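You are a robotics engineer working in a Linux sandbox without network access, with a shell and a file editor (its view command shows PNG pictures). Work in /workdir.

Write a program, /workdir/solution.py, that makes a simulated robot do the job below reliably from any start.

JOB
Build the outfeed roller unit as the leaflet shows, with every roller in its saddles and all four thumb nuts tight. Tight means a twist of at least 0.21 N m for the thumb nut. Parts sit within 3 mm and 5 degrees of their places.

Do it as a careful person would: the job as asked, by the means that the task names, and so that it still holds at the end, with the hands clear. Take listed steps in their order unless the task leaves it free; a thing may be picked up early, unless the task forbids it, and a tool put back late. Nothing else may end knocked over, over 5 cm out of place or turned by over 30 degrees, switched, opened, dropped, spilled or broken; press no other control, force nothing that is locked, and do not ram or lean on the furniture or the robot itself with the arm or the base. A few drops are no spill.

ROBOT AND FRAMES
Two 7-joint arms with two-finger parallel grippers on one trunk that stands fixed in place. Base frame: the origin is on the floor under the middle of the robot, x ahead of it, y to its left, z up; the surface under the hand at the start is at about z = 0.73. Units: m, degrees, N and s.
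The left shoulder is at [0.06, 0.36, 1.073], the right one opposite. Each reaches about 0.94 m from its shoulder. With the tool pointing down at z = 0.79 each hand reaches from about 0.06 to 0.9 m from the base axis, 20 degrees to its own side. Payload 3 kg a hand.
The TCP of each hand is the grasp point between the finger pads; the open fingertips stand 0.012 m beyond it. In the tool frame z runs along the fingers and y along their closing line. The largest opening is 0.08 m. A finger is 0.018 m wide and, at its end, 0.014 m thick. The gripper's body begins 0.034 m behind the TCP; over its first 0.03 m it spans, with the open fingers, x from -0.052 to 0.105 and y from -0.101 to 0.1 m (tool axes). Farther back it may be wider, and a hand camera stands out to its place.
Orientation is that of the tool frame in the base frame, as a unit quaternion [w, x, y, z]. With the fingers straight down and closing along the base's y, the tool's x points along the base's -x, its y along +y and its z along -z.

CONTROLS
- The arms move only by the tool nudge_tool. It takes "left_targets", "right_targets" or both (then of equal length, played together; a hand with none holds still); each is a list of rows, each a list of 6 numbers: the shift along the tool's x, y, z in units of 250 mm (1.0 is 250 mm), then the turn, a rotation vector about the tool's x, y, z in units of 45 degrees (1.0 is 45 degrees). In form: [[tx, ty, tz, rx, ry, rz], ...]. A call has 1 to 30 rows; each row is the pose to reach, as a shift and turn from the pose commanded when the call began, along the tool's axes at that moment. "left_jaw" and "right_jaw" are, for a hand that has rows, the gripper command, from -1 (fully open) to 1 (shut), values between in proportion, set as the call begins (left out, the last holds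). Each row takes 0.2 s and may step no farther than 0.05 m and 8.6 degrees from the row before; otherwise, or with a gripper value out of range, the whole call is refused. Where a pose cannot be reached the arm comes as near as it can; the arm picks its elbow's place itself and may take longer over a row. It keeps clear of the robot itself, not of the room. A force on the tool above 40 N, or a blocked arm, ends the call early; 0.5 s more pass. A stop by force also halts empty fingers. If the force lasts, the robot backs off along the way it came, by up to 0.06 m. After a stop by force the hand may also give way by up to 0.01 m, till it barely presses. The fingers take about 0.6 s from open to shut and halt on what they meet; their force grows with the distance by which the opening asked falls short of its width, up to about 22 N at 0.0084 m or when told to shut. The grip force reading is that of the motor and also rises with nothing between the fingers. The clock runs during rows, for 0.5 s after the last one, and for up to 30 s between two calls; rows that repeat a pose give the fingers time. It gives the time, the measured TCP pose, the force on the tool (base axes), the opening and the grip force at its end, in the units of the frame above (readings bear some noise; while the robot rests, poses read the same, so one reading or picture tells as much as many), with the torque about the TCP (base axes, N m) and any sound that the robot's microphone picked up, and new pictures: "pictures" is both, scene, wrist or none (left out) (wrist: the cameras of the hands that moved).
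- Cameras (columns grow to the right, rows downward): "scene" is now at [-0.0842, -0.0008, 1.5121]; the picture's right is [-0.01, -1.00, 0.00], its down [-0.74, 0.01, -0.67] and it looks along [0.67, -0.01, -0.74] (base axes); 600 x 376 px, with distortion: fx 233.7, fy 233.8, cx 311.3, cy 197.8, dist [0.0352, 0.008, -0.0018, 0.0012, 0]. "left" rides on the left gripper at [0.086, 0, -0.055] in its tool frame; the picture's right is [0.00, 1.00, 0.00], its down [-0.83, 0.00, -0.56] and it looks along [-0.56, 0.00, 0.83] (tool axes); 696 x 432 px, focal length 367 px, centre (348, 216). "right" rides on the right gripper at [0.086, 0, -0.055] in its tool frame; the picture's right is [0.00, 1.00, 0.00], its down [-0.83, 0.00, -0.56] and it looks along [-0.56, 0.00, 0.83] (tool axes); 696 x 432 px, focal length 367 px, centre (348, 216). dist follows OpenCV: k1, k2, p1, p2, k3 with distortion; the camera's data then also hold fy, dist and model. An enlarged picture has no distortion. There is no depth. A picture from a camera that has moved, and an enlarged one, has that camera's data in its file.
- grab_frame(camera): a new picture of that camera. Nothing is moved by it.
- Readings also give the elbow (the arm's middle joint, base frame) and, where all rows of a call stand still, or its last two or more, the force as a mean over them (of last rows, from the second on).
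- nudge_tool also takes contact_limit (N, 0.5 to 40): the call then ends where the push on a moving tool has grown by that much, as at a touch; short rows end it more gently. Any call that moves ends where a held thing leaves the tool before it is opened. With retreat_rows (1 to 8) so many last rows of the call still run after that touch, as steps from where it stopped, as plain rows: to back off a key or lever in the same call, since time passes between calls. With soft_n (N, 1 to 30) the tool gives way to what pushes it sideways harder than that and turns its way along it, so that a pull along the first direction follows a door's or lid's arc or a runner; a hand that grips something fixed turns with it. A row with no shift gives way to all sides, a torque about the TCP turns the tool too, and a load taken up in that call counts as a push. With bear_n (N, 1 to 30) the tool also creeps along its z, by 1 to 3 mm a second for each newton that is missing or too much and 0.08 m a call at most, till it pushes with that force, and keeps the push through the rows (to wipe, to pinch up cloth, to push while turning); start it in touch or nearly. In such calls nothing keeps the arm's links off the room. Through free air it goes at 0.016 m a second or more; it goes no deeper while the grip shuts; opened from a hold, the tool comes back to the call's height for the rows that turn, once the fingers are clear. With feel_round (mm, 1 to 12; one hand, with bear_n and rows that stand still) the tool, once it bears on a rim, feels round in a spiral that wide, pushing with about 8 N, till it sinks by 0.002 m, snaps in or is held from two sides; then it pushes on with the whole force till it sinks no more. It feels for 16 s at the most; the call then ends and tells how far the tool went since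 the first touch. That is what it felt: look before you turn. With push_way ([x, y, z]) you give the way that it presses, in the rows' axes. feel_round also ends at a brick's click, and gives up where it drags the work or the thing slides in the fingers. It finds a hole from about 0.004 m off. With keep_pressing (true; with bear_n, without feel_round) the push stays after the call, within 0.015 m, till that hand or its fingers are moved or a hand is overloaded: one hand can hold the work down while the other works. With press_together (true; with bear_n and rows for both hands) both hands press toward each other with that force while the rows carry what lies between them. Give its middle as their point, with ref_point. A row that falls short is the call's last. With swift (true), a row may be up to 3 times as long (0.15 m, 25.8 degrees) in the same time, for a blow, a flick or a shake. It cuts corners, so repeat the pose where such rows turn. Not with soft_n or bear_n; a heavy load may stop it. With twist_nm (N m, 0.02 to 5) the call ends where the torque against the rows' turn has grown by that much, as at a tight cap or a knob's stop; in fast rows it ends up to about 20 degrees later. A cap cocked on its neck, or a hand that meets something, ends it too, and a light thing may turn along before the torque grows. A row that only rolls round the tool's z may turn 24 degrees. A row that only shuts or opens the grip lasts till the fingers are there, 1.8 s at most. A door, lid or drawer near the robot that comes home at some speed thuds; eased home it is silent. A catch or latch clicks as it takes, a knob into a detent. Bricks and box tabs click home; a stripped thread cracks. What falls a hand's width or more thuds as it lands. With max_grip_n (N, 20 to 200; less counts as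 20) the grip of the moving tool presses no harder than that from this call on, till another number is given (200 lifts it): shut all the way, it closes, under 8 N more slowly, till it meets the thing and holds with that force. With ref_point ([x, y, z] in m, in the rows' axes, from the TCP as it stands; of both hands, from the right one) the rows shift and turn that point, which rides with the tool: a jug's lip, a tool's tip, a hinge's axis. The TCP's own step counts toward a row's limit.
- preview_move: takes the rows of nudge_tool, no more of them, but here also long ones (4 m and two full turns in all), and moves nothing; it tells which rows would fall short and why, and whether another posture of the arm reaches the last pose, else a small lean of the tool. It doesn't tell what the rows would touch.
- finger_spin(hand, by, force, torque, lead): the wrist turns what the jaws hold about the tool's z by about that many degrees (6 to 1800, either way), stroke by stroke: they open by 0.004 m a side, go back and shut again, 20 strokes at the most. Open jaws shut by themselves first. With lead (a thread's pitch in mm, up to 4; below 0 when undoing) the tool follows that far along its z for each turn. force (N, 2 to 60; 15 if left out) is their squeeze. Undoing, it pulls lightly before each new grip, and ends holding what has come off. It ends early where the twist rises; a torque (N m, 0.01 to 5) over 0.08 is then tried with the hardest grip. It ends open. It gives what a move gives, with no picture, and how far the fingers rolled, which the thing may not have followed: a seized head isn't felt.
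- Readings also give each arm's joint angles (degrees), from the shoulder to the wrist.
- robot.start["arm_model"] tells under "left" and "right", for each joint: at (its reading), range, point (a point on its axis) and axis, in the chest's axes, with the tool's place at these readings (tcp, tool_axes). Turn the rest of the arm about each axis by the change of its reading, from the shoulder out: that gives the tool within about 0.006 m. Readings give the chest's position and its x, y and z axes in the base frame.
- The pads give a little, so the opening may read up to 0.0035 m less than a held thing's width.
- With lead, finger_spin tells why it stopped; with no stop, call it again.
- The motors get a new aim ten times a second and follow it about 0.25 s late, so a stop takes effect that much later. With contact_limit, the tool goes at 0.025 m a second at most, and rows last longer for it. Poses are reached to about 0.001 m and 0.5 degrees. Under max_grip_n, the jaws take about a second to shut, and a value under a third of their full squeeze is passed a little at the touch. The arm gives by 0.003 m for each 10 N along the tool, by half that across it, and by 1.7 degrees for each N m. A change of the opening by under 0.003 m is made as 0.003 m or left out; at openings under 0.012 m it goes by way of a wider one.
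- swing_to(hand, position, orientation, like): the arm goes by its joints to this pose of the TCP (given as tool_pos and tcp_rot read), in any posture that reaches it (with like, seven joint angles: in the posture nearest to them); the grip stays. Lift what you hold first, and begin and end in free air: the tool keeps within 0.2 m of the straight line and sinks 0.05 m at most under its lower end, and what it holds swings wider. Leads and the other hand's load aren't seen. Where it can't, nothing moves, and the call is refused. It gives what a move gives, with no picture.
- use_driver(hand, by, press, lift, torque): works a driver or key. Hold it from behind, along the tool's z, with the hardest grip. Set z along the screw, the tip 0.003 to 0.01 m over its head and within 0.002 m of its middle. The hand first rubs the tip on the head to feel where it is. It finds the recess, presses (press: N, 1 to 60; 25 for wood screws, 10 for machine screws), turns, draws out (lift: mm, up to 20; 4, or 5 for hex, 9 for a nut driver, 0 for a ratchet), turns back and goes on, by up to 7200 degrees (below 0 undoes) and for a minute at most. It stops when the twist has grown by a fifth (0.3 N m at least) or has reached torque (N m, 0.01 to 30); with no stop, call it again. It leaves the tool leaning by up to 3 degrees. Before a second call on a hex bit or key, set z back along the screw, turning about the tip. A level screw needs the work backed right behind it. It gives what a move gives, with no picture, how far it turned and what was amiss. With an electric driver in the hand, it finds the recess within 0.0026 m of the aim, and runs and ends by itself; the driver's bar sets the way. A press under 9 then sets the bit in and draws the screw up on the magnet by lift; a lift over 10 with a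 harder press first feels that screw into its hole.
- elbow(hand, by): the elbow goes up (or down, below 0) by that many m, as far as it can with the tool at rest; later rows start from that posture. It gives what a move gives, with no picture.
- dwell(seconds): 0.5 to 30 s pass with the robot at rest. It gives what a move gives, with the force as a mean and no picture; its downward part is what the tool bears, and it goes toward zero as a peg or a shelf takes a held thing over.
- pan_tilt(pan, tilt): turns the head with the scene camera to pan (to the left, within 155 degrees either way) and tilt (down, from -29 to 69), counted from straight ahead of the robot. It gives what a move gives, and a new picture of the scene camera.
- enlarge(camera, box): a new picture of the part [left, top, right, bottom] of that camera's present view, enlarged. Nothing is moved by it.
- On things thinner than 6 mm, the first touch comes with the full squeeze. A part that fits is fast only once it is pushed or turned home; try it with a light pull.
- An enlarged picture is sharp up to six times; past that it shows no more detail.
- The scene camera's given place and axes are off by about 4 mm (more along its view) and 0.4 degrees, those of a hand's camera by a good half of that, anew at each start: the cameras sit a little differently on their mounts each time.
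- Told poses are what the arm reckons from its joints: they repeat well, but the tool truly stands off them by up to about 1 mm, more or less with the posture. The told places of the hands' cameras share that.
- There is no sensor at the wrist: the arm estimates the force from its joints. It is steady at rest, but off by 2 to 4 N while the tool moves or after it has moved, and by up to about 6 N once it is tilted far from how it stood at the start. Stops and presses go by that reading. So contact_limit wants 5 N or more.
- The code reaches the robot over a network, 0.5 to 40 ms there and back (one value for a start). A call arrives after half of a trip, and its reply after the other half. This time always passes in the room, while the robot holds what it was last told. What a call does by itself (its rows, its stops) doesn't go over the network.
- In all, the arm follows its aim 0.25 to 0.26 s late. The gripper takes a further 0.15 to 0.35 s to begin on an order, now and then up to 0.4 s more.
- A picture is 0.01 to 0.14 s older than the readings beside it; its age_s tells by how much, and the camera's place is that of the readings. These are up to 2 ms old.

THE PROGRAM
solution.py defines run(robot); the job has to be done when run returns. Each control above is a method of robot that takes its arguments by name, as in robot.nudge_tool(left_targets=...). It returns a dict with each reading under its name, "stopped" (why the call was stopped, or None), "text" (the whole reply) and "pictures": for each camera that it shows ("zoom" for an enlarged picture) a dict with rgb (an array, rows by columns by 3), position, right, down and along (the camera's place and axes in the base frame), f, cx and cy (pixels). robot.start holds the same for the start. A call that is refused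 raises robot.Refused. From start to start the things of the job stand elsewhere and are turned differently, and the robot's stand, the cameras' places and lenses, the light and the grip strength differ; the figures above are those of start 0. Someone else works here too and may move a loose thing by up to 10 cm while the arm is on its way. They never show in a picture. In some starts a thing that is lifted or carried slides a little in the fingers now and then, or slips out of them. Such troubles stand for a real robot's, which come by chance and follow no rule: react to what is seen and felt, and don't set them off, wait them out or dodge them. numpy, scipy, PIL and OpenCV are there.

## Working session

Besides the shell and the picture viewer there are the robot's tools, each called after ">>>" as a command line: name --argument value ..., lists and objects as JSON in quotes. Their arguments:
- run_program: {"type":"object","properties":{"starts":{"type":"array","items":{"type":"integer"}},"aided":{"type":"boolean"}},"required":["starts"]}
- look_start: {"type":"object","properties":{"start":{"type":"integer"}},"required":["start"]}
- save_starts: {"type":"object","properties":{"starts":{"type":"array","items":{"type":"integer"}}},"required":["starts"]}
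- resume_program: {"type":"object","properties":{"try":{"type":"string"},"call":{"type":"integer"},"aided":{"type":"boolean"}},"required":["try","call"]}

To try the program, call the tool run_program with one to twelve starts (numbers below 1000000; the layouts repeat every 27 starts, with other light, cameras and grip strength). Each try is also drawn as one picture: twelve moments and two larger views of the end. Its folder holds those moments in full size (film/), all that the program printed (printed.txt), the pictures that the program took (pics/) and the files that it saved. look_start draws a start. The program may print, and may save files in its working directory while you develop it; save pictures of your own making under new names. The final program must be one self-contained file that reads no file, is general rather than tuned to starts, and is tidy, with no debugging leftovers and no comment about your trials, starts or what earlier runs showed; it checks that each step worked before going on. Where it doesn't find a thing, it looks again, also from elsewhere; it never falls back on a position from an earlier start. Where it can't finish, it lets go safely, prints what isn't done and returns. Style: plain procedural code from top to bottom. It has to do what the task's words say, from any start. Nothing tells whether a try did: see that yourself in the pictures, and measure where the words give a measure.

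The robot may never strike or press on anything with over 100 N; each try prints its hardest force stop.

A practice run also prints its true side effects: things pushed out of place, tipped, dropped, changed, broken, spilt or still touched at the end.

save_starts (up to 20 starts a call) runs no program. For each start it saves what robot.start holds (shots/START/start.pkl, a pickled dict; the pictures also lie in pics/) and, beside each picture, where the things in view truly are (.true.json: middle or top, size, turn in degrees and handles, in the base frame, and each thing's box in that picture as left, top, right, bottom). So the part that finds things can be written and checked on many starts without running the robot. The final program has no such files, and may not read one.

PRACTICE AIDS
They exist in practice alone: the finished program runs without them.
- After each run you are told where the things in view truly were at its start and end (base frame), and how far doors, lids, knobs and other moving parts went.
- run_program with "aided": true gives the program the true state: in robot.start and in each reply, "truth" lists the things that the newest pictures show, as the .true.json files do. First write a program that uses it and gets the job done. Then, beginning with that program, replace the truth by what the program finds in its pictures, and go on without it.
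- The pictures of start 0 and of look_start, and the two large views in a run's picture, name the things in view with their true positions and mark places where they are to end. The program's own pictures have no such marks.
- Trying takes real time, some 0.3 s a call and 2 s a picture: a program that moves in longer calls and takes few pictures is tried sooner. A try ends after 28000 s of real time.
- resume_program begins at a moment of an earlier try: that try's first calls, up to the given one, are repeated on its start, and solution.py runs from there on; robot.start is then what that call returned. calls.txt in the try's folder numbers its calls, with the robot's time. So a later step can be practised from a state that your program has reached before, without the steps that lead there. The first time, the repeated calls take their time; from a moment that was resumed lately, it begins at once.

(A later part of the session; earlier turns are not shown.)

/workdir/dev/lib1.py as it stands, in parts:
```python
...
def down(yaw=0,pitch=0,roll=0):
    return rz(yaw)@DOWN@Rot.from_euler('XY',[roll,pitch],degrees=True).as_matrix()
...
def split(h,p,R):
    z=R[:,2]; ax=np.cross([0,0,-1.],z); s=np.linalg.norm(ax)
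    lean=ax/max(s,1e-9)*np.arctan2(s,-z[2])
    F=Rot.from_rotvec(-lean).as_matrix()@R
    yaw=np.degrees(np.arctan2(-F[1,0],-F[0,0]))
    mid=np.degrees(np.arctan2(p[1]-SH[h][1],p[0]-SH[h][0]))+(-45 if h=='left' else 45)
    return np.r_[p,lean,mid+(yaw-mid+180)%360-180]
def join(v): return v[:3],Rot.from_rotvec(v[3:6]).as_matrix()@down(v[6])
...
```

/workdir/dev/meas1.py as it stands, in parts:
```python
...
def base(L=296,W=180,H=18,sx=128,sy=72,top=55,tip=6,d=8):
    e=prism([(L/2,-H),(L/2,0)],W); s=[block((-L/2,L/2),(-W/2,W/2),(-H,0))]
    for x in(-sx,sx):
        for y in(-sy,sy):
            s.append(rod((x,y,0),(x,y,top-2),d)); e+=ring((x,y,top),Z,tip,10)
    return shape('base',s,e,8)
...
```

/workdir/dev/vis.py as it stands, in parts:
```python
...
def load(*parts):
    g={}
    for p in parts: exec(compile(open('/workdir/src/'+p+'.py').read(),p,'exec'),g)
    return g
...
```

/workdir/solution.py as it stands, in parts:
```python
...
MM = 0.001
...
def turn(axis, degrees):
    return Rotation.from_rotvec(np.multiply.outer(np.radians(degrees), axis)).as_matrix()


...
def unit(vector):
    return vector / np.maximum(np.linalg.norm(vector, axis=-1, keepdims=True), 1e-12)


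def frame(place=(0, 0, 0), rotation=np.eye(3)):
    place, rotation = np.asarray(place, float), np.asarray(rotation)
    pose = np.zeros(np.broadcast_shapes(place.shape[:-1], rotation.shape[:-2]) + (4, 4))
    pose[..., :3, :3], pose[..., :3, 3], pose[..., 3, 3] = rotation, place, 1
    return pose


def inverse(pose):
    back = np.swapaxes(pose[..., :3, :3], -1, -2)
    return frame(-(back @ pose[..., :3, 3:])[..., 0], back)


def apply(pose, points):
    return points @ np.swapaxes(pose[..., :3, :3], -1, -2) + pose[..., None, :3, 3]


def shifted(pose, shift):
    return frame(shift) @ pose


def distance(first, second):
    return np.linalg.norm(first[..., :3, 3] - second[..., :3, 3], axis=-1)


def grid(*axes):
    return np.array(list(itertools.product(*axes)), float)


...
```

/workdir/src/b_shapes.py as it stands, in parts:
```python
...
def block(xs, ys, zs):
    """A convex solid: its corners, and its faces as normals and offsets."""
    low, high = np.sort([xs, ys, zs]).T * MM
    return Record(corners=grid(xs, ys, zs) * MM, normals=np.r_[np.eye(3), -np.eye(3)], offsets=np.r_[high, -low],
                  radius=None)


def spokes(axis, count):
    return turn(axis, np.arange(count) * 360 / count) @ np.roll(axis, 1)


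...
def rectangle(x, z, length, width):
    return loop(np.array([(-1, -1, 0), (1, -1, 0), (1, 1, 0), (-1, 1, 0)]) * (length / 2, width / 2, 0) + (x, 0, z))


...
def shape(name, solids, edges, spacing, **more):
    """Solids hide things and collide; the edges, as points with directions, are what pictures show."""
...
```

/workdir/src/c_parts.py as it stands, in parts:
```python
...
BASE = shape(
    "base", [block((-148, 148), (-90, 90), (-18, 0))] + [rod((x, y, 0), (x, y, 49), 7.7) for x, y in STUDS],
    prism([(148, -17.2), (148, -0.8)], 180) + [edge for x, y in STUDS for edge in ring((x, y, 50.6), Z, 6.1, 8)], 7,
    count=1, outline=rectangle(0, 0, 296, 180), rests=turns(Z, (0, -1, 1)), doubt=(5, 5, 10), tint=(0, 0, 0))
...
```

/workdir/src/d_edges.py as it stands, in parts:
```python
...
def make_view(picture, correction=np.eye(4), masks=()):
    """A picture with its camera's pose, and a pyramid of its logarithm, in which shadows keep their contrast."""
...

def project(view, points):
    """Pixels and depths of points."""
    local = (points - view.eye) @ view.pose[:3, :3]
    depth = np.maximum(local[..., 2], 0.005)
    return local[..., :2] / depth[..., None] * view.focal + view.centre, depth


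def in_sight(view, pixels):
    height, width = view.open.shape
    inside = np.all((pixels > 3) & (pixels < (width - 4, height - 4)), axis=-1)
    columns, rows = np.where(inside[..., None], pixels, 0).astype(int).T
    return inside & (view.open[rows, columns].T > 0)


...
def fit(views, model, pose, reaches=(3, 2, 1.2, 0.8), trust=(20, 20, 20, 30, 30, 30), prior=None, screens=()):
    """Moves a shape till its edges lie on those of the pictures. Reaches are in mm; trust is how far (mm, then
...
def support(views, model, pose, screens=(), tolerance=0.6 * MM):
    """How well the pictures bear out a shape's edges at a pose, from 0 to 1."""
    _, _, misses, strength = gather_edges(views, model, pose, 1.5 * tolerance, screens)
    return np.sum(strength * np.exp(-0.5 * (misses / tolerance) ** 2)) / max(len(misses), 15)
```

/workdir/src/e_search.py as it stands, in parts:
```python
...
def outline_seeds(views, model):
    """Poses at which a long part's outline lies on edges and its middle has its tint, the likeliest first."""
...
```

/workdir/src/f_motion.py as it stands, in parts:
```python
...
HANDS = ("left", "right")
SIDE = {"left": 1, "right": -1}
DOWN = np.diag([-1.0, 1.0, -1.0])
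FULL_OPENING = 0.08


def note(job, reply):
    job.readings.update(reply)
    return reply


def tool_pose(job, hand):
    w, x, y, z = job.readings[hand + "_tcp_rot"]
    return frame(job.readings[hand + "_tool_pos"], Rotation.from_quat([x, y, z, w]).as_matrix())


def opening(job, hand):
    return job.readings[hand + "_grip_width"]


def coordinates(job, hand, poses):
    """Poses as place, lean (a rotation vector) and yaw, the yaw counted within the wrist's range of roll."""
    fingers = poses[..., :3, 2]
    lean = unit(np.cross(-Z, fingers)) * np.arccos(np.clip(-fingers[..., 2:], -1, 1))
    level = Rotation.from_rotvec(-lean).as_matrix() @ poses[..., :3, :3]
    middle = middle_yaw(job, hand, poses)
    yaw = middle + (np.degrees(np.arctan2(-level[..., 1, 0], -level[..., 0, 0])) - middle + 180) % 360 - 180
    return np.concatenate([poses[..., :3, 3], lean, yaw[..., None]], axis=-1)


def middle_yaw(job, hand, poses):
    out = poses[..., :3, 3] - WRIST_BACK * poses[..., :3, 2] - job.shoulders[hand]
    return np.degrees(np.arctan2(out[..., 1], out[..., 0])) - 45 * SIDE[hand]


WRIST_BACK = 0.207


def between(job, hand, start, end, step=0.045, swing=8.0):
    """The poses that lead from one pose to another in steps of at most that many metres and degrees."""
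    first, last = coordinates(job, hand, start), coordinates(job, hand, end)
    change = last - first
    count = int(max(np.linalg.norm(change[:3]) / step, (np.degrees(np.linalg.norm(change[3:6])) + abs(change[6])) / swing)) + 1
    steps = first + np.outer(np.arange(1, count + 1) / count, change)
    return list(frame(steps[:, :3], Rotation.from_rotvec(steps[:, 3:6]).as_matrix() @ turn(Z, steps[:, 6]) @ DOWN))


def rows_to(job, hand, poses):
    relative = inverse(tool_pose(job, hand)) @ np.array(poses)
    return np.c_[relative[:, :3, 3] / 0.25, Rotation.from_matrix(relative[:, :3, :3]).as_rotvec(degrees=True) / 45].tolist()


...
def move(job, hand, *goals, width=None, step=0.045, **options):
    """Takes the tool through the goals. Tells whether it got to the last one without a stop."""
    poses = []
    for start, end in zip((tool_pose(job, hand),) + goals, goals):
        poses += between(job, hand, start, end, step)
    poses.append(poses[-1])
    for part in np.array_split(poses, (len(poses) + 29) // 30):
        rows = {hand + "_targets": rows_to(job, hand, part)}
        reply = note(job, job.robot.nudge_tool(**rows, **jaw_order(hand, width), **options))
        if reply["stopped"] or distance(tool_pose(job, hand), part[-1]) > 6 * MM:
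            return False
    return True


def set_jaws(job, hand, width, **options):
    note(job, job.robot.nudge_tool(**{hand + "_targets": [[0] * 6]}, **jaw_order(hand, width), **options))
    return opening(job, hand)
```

View /workdir/v/a.png

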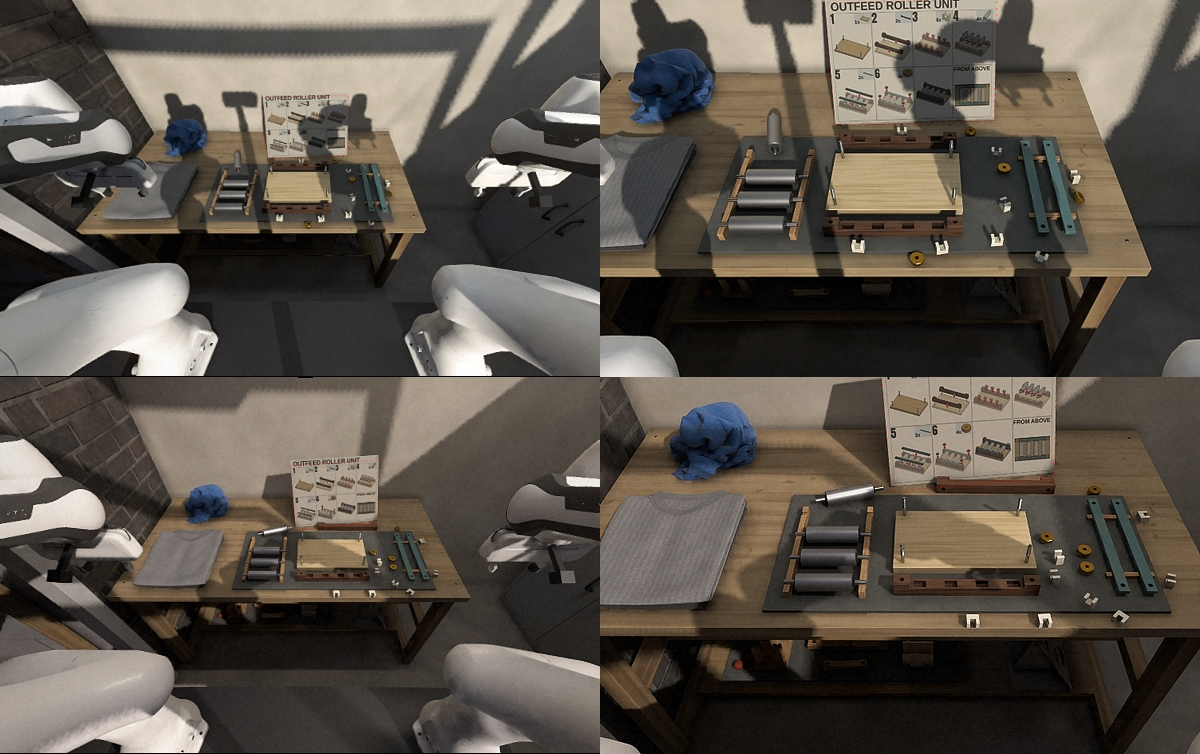

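```bash
cd /workdir; python3 - <<'EOF'
import json,glob,numpy as np
for s in range(14):
    T={}
    for f in glob.glob(f'shots/{s}/pics/*.true.json'):
        for t in json.load(open(f))['things']: T[t['name'],tuple(t['centre'])]=t
    out=[]
    for t in T.values():
        x,y,z=t['centre']; d=np.hypot(x-.06,abs(y)-.36)
        if d>.79 or t['tilt']>3 : out.append('%s(%.2f,%.2f,%.3f) d%.3f y%d t%d'%(t['name'].split()[-1][:3],x,y,z,d,t['yaw'],t['tilt']))
    print(s,len(T),' | '.join(out))
EOF
```

```text
0 16 rai(0.81,0.06,0.756) d0.803 y-90 t0 | sad(0.85,0.05,0.741) d0.852 y93 t0
1 16 sad(0.36,-0.14,0.738) d0.371 y133 t90 | sad(0.35,-0.01,0.742) d0.451 y92 t90 | sad(0.77,0.06,0.738) d0.769 y73 t90
2 16 rai(0.85,0.06,0.756) d0.850 y-90 t0 | sad(0.52,0.10,0.745) d0.524 y23 t31 | sad(0.52,-0.30,0.746) d0.465 y135 t33 | sad(0.89,-0.23,0.750) d0.838 y128 t0 | sad(0.52,-0.11,0.745) d0.521 y0 t29 | sad(0.50,-0.05,0.738) d0.541 y-100 t90 | sad(0.91,-0.18,0.738) d0.872 y72 t90
3 16 rai(0.92,-0.18,0.743) d0.881 y90 t90 | sad(0.51,-0.24,0.738) d0.464 y-87 t90 | sad(0.51,-0.38,0.738) d0.453 y-136 t90 | sad(0.81,-0.51,0.738) d0.767 y-175 t90 | sad(0.51,-0.10,0.738) d0.516 y-89 t90 | rol(0.87,0.17,0.757) d0.830 y-162 t0
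4 16 
5 16 rai(0.81,0.06,0.756) d0.803 y-90 t0 | sad(0.46,-0.31,0.738) d0.405 y-62 t90 | sad(0.47,-0.07,0.745) d0.499 y-24 t29 | sad(0.85,-0.07,0.745) d0.843 y174 t28 | sad(0.60,-0.36,0.738) d0.540 y-127 t90 | sad(0.46,-0.25,0.738) d0.410 y-60 t90 | sad(0.86,-0.17,0.742) d0.822 y79 t90
6 16 sad(0.80,0.13,0.745) d0.777 y-7 t31 | sad(0.42,-0.15,0.745) d0.415 y-9 t37 | sad(0.56,-0.31,0.738) d0.498 y176 t90
7 16 rai(0.81,0.06,0.756) d0.803 y-90 t0 | sad(0.86,-0.06,0.738) d0.854 y-63 t90
8 16 sad(0.67,-0.46,0.742) d0.623 y82 t90
9 16 sad(0.37,-0.37,0.745) d0.309 y171 t34 | sad(0.75,-0.21,0.745) d0.708 y-4 t27 | sad(0.54,-0.45,0.745) d0.492 y-47 t24 | sad(0.76,-0.07,0.738) d0.756 y89 t90 | sad(0.61,-0.46,0.738) d0.561 y-137 t90
10 16 rai(0.85,-0.04,0.756) d0.857 y-90 t0 | sad(0.52,-0.07,0.745) d0.542 y150 t33 | sad(0.92,-0.32,0.738) d0.860 y-111 t90 | rol(0.84,0.22,0.757) d0.792 y77 t0
11 16 sad(0.42,-0.17,0.745) d0.402 y5 t26 | sad(0.71,-0.36,0.738) d0.646 y-152 t90
12 16 sad(0.59,-0.41,0.738) d0.529 y-179 t90 | sad(0.64,-0.40,0.746) d0.585 y138 t30 | rol(0.80,0.30,0.755) d0.742 y-75 t8
13 16 rai(0.84,0.21,0.756) d0.792 y95 t0 | sad(0.47,-0.26,0.746) d0.422 y-145 t29 | sad(0.47,0.05,0.745) d0.511 y17 t25 | sad(0.85,-0.04,0.741) d0.856 y91 t0 | sad(0.82,-0.10,0.750) d0.804 y86 t0
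```

```bash
cd /workdir; python3 - <<'EOF'
s=open('src/f_motion.py').read()
s=s.replace('''

WRIST_BACK = 0.207
''','')
s=s.replace("FULL_OPENING = 0.08\n","FULL_OPENING = 0.08\nWRIST_BACK, WRIST_ASIDE, ARM_LENGTH = 0.207, 0.088, 0.719\n")
s=s.replace('''def coordinates(job''','''def tool_turn(yaw=0, pitch=0):
    """Fingers down, with the camera towards the robot at yaw 0; pitch lifts the camera's side."""
    return turn(Z, yaw) @ DOWN @ turn(Y, pitch)


def coordinates(job''')
s=s.replace("turn(Z, steps[:, 6]) @ DOWN))","tool_turn(steps[:, 6])))")
open('src/f_motion.py','w').write(s)
EOF
cat > src/g_room.py <<'EOF'


# ---------------------------------------------------------------- reach and room

FINGER = np.r_[grid((-6, -2, 2, 6), (0, 5, 10, 14.5), (12,)), grid((-9, 9), (0, 5, 10, 14.5), (9, 2, -6)),
               grid((-10, 0, 10), (8, 21), (-15,)), grid((-11, 0, 11), (12, 27), (-25,))] * MM
PALM = np.r_[grid((-21, -7, 7, 21), np.linspace(-98, 98, 15), (-34,)), grid((-30, 30), np.linspace(-98, 98, 15), (-50, -90)),
             grid((-50, -36), (-30, -15, 0, 15, 30), (-35, -75)),
             [(x, y, z) for y in (-12, 0, 12) for x, z in ((45, -62), (60, -62), (76, -60), (95, -47), (108, -68))],
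             np.concatenate([48 * spokes(Z, 12) + (0, 0, z) for z in (-115, -150, -190)])] * MM
FOREARM = grid(np.arange(-0.03, 0.25, 0.025), np.arange(-0.1, 0.11, 0.025))


def wrist_of(job, hand, poses):
    fingers = poses[..., :3, 2]
    behind = poses[..., :3, 3] - WRIST_BACK * fingers
    return behind + WRIST_ASIDE * unit(np.cross(fingers, np.cross(job.shoulders[hand] - behind, fingers)))


def lean_of(poses):
    return np.degrees(np.arccos(np.clip(-poses[..., 2, 2], -1, 1)))


def strain(job, hand, poses):
    """How awkward tool poses are for an arm; infinite where it can't take them."""
    out = wrist_of(job, hand, poses) - job.shoulders[hand]
    stretch, lean = np.linalg.norm(out, axis=-1), lean_of(poses)
    roll = np.abs(coordinates(job, hand, poses)[..., 6] - middle_yaw(job, hand, poses))
    bend = np.degrees(np.arctan2(out[..., 2], np.hypot(out[..., 0], out[..., 1])) - np.arccos(np.minimum(stretch / ARM_LENGTH, 1))
                      - np.arctan2(poses[..., 2, 2], np.sum(poses[..., :2, 2] * unit(out[..., :2]), axis=-1)))
    cost = ((lean / 25) ** 2 + (np.maximum(stretch - 0.68, 0) / 0.018) ** 2 + (np.maximum(roll - 90, 0) / 40) ** 2
            + np.maximum(15 - bend, 0) * lean / 400)
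    possible = ((stretch < ARM_LENGTH - 2 * MM) & (stretch > 0.27) & (roll < 152) & (bend > -22) & (lean < 56)
                & (SIDE[hand] * poses[..., 1, 3] > -0.27))
    return np.where(possible, cost, np.inf)


def within_reach(job, hand, *poses):
    """Asks the arm itself whether it can go through these poses."""
    path = [pose for start, end in zip((tool_pose(job, hand),) + poses, poses) for pose in between(job, hand, start, end, 0.4, 70)]
    try:
        return "fall short" not in job.robot.preview_move(**{hand + "_targets": rows_to(job, hand, path)})["text"]
    except job.robot.Refused:
        return True


def floor_level(job):
    """The height of the mat on which the base stands; nothing is planned to go lower."""
    return job.base.pose[2, 3] + BASE.corners[:, 2].min()


def relief(job, without=None):
    """Maps of the height of everything on the table, in cells of a millimetre, widened for fingers and for the palm."""
    heights = np.full(np.round(np.multiply(CELLS, CELL / MM)).astype(int), floor_level(job), np.float32)
    for thing in job.things:
        for solid in thing.model.solids if thing is not without else ():
            corners = (apply(thing.pose, solid.corners)[:, :2] - CORNER) / MM
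            low, high = (np.clip(ends, 0, heights.shape).astype(int) for ends in (corners.min(0), corners.max(0) + 2))
            normals = solid.normals @ thing.pose[:3, :3].T + 1e-6
            x, y = (CORNER[i] + np.arange(low[i], high[i]) * MM for i in (0, 1))
            levels = ((solid.offsets + normals @ thing.pose[:3, 3]) - x[:, None, None] * normals[:, 0]
                      - y[:, None] * normals[:, 1]) / normals[:, 2]
            top, bottom = levels[..., normals[:, 2] > 0].min(-1), levels[..., normals[:, 2] < 0].max(-1)
            part = heights[low[0]:high[0], low[1]:high[1]]
            np.maximum(part, np.where(top > bottom, top, 0), out=part, casting="unsafe")
    return Record(fine=cv2.dilate(heights, np.ones((5, 5))), coarse=cv2.dilate(heights, np.ones((17, 17))))


def height_over(heights, points):
    cells = np.clip(np.round((points[..., :2] - CORNER) / MM).astype(int), 0, np.subtract(heights.shape, 1))
    return (points[..., 2] - heights[cells[..., 0], cells[..., 1]]).min(-1)


def finger_points(widths):
    one = FINGER + np.multiply.outer(np.divide(widths, 2), Y)[..., None, :]
    return np.concatenate([one, one * (1, -1, 1)], axis=-2)


def headroom(job, hand, maps, poses, widths):
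    """How far the tool could sink from these poses before fingers, palm or forearm come too near to something."""
    wrist = wrist_of(job, hand, poses)[..., None, :]
    back = unit(job.shoulders[hand] - wrist)
    underside = wrist + FOREARM[:, :1] * back + FOREARM[:, 1:] * unit(np.cross(back, Z)) - 0.06 * Z
    body = np.concatenate([apply(poses, PALM), underside], axis=-2)
    return np.minimum(height_over(maps.fine, apply(poses, finger_points(widths))) - 1.2 * MM, height_over(maps.coarse, body) - 3 * MM)


def park(job, hand):
    home = frame((0.35, 0.5 * SIDE[hand], 1.05), tool_turn())
    start = tool_pose(job, hand)
    if distance(start, home) > 0.02:
        move(job, hand, shifted(start, Z * max(0.95 - start[2, 3], 0)), home)


def travel(job, hand, goal, load=None, **options):
    """Parks the other arm and goes to a goal: up, across as low as things allow, and down. Load is in the tool's frame."""
    park(job, HANDS[hand == "left"])
    start, maps = tool_pose(job, hand), relief(job)
    way = np.array([start] + between(job, hand, start, goal, 0.006, 2))
    room = headroom(job, hand, maps, way, max(opening(job, hand), options.get("width") or 0))
    if load is not None:
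        room = np.minimum(room, height_over(maps.coarse, apply(way, load)))
    level = max((way[:, 2, 3] - room).max() + 0.018, floor_level(job) + 0.06)
    return move(job, hand, *(shifted(pose, Z * max(level - pose[2, 3], 0)) for pose in (start, goal)), goal, **options)
EOF
cat > src/h_looking.py <<'EOF'


# ---------------------------------------------------------------- looking

def tool_view(job, hand, picture):
    """A view through a hand's camera, with the fingers masked."""
    tool, half = tool_pose(job, hand), opening(job, hand) / 2 / MM
    outlines = [np.r_[grid((-10.5, 10.5), half + np.array([-1, 16]), (-8, 13))],
                np.r_[grid((-11, 11), half + np.array([5, 17]), (-5,)), grid((-13, 13), half + np.array([11, 30]), (-25, -34))]]
    view = make_view(picture, job.corrections[hand], [apply(tool, points * (1, s, 1) * MM) for points in outlines for s in (-1, 1)])
    view.tool = tool
    return view


def snap(job, hand):
    return tool_view(job, hand, job.robot.grab_frame(camera=hand)["pictures"][hand])


def doubled_picture(job, camera, like):
    """A picture of twice the camera's resolution, put together from its four enlarged quarters."""
    high, wide = np.array(like["rgb"].shape[:2]) // 2
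    quarters = [job.robot.enlarge(camera=camera, box=[int(v) for v in (left, top, left + wide, top + high)])["pictures"]["zoom"]
                for top in (0, high) for left in (0, wide)]
    return {**quarters[0], "rgb": np.vstack([np.hstack([part["rgb"] for part in quarters[i:i + 2]]) for i in (0, 2)])}


def calibrate(job, hand, shots):
    """Finds how a hand's camera really sits, from where its pictures (with their tool poses) show the open fingers."""
    views = [moved_view(make_view(picture), inverse(tool)) for picture, tool in shots]
    starts = [frame(views[0].pose[:3, 2] * depth * MM) for depth in (-4.5, -1.5, 1.5, 4.5)]
    poses = [fit(views, FINGERS, start, (2.5, 1.6, 1, 0.6, 0.4, 0.3), (4, 4, 4, 0.2, 0.2, 0.2), np.eye(4)) for start in starts]
    best = max(poses, key=lambda pose: support(views, FINGERS, pose, tolerance=0.2 * MM))
    job.corrections[hand] = inverse(views[0].pose) @ inverse(best) @ views[0].pose


def viewpoints(job, points, height, need):
    """Hands and tool poses, at about that height, from which the cameras see each point as often as needed."""
    low, high = points.min(0) - 0.25 * height, points.max(0) + 0.25 * height
    eyes = np.c_[job.chance.uniform(low[:2], high[:2], (2500, 2)), np.full(2500, floor_level(job) + height)]
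    turned = tool_turn(job.chance.uniform(0, 360, 2500), job.chance.uniform(0, 35, 2500))
    maps, offers = relief(job), []
    for hand in HANDS:
        lens = job.lenses[hand]
        poses = frame(eyes - turned @ lens.eye, turned)
        cost = strain(job, hand, poses)
        usable = cost < 4
        usable[usable] = headroom(job, hand, maps, poses[usable], FULL_OPENING) > 0.03
        seen = in_sight(lens, project(lens, apply(inverse(poses[usable]), points))[0])
        seen &= np.linalg.norm(points - eyes[usable, None], axis=-1) < 1.45 * height
        offers += zip([hand] * len(seen), poses[usable], eyes[usable], seen, 1 - 0.03 * cost[usable])
    hands, poses, eyes, seen, worth = (np.array(column) for column in zip(*offers))
    wanted, chosen = np.full(len(points), float(need)), []
    while len(chosen) < 12:
        gain = seen @ np.maximum(wanted, 0) * worth * np.where(hands == job.hand, 1.1, 1)
        if gain.max() < 0.04 * len(points):
            break
        best = gain.argmax()
        chosen.append((str(hands[best]), poses[best]))
        wanted -= seen[best]
        worth = worth * np.clip(np.linalg.norm(eyes - eyes[best], axis=-1) / (0.45 * height), 0, 1)
    return sorted(chosen, key=lambda choice: (choice[0] != job.hand, SIDE[choice[0]] * choice[1][1, 3]))


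def look_over(job, points, height, need):
    """Views of the points from several places; from high up they are taken at double resolution."""
    views = []
    for hand, group in itertools.groupby(viewpoints(job, points, height, need), key=lambda choice: choice[0]):
        job.hand, shots = hand, []
        for _, pose in group:
            travel(job, hand, pose, width=FULL_OPENING)
            picture = (doubled_picture(job, hand, job.robot.start["pictures"][hand]) if height > 0.25
                       else job.robot.grab_frame(camera=hand)["pictures"][hand])
            shots.append((picture, tool_pose(job, hand)))
        if hand not in job.calibrated:
            calibrate(job, hand, shots)
            job.calibrated.add(hand)
        views += [tool_view(job, hand, picture, tool) for picture, tool in shots]
    return views
EOF
python3 - <<'EOF'
s=open('/workdir/src/h_looking.py').read()
s=s.replace('def tool_view(job, hand, picture):','def tool_view(job, hand, picture, tool):').replace("tool, half = tool_pose(job, hand), opening(job, hand) / 2 / MM","half = opening(job, hand) / 2 / MM").replace('''["pictures"][hand])


def doubled''','''["pictures"][hand], tool_pose(job, hand))


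def doubled''').replace("[np.r_[grid((-10.5, 10.5), half + np.array([-1, 16]), (-8, 13))],","[grid((-10.5, 10.5), half + np.array([-1, 16]), (-8, 13)),")
open('/workdir/src/h_looking.py','w').write(s)
s=open('/workdir/src/d_edges.py').read()
s=s.replace('''def project(view''','''def moved_view(view, change):
    pose = change @ view.pose
    return Record(**{**vars(view), "pose": pose, "eye": pose[:3, 3]})


def project(view''')
open('/workdir/src/d_edges.py','w').write(s)
s=open('/workdir/src/c_parts.py').read()
s+='''
LEAFLET = shape("leaflet", [block((-215, 215), (0, 300), (-3, 3))], [(a + 148.5 * Y, b + 148.5 * Y) for a, b in rectangle(0, 0, 420, 297)], 12)

FINGERS = shape("open fingers", [block((-20, 20), (-100, 100), (-120, -110))], [
    np.add(edge, 40 * Y) * (1, side, 1) for side in (-1, 1) for edge in (
        ((6.5, 1, 11.38), (6.5, 8, 11.38)), ((-8.9, 0.5, -5.58), (-8.9, 7.5, -5.58)), ((8.76, 0.5, -5.58), (8.76, 7.5, -5.58)),
        ((-8.75, 0, -6), (-8.75, 0, 0)), ((-8.75, 0, 5), (-8.75, 0, 8)), ((5, 0, 11.9), (2, 0, 11.9)),
        ((-2, 0, 11.9), (-5, 0, 11.9)), ((8.75, 9.48, -5.5), (8.75, 9.48, 7)), ((7, 7.8, -5.58), (-7, 7.8, -5.58)))], 1)
'''
open('/workdir/src/c_parts.py','w').write(s)
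EOF
cat > dev/exp4.py <<'EOF'

import pickle,time
def begin(robot):
    job = Record(robot=robot, readings=dict(robot.start), corrections={hand: np.eye(4) for hand in HANDS}, calibrated=set(),
                 things=[], hand="right", chance=np.random.default_rng(0))
    job.shoulders = {hand: np.add(robot.start["arm_model"][hand]["point"][0], robot.start["chest position"]) for hand in HANDS}
    job.lenses = {hand: moved_view(tool_view(job, hand, robot.start["pictures"][hand], tool_pose(job, hand)), inverse(tool_pose(job, hand))) for hand in HANDS}
    return job
def run(robot):
    job=begin(robot); t0=time.time(); T={}
    def tr(r):
        for t in r.get('truth') or []: T[t['name'],tuple(t['centre'])]=t
    for h in HANDS: park(job,h)
    r=note(job,robot.pan_tilt(pan=0,tilt=48)); tr(r)
    H,W=r['pictures']['scene']['rgb'].shape[:2]
    sp=robot.enlarge(camera='scene',box=[W//4,H//4,W*3//4,H*3//4])['pictures']['zoom']
    seed=outline_seeds([make_view(sp)],BASE)[0]; print('seed',seed[:3,3],seed[:2,0],time.time()-t0)
    job.base=Record(model=BASE,pose=seed); job.things=[job.base]
    pts=np.r_[seed[:2,3],.745]+grid(np.arange(-.22,.23,.055),np.arange(-.48,.44,.05),(0,))
    shots=[]
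    for h,p in viewpoints(job,pts,.33,3):
        ok=travel(job,h,p,width=FULL_OPENING); r=robot.grab_frame(camera=h); tr(r)
        shots.append((h,doubled_picture(job,h,robot.start['pictures'][h]),tool_pose(job,h)))
        print(h,ok,job.readings['t'],np.round(p[:3,3],2),np.round(coordinates(job,h,p)[6]),job.readings[h+'_joint angles'],round(time.time()-t0,1))
    for h in HANDS: set_jaws(job,h,0); print(job.readings[h+'_finger_force'])
    for i,(h,p,t) in enumerate(shots): p['rgb']=cv2.imencode('.png',p['rgb'])[1]
    pickle.dump(dict(shots=shots,scene=sp,seed=seed,truth=list(T.values())),open('data.pkl','wb'))
    print(' '*3000)
EOF
cat src/[a-h]_*.py dev/exp4.py > solution.py; python3 -c "import solution"
```

```text
(no output)
```

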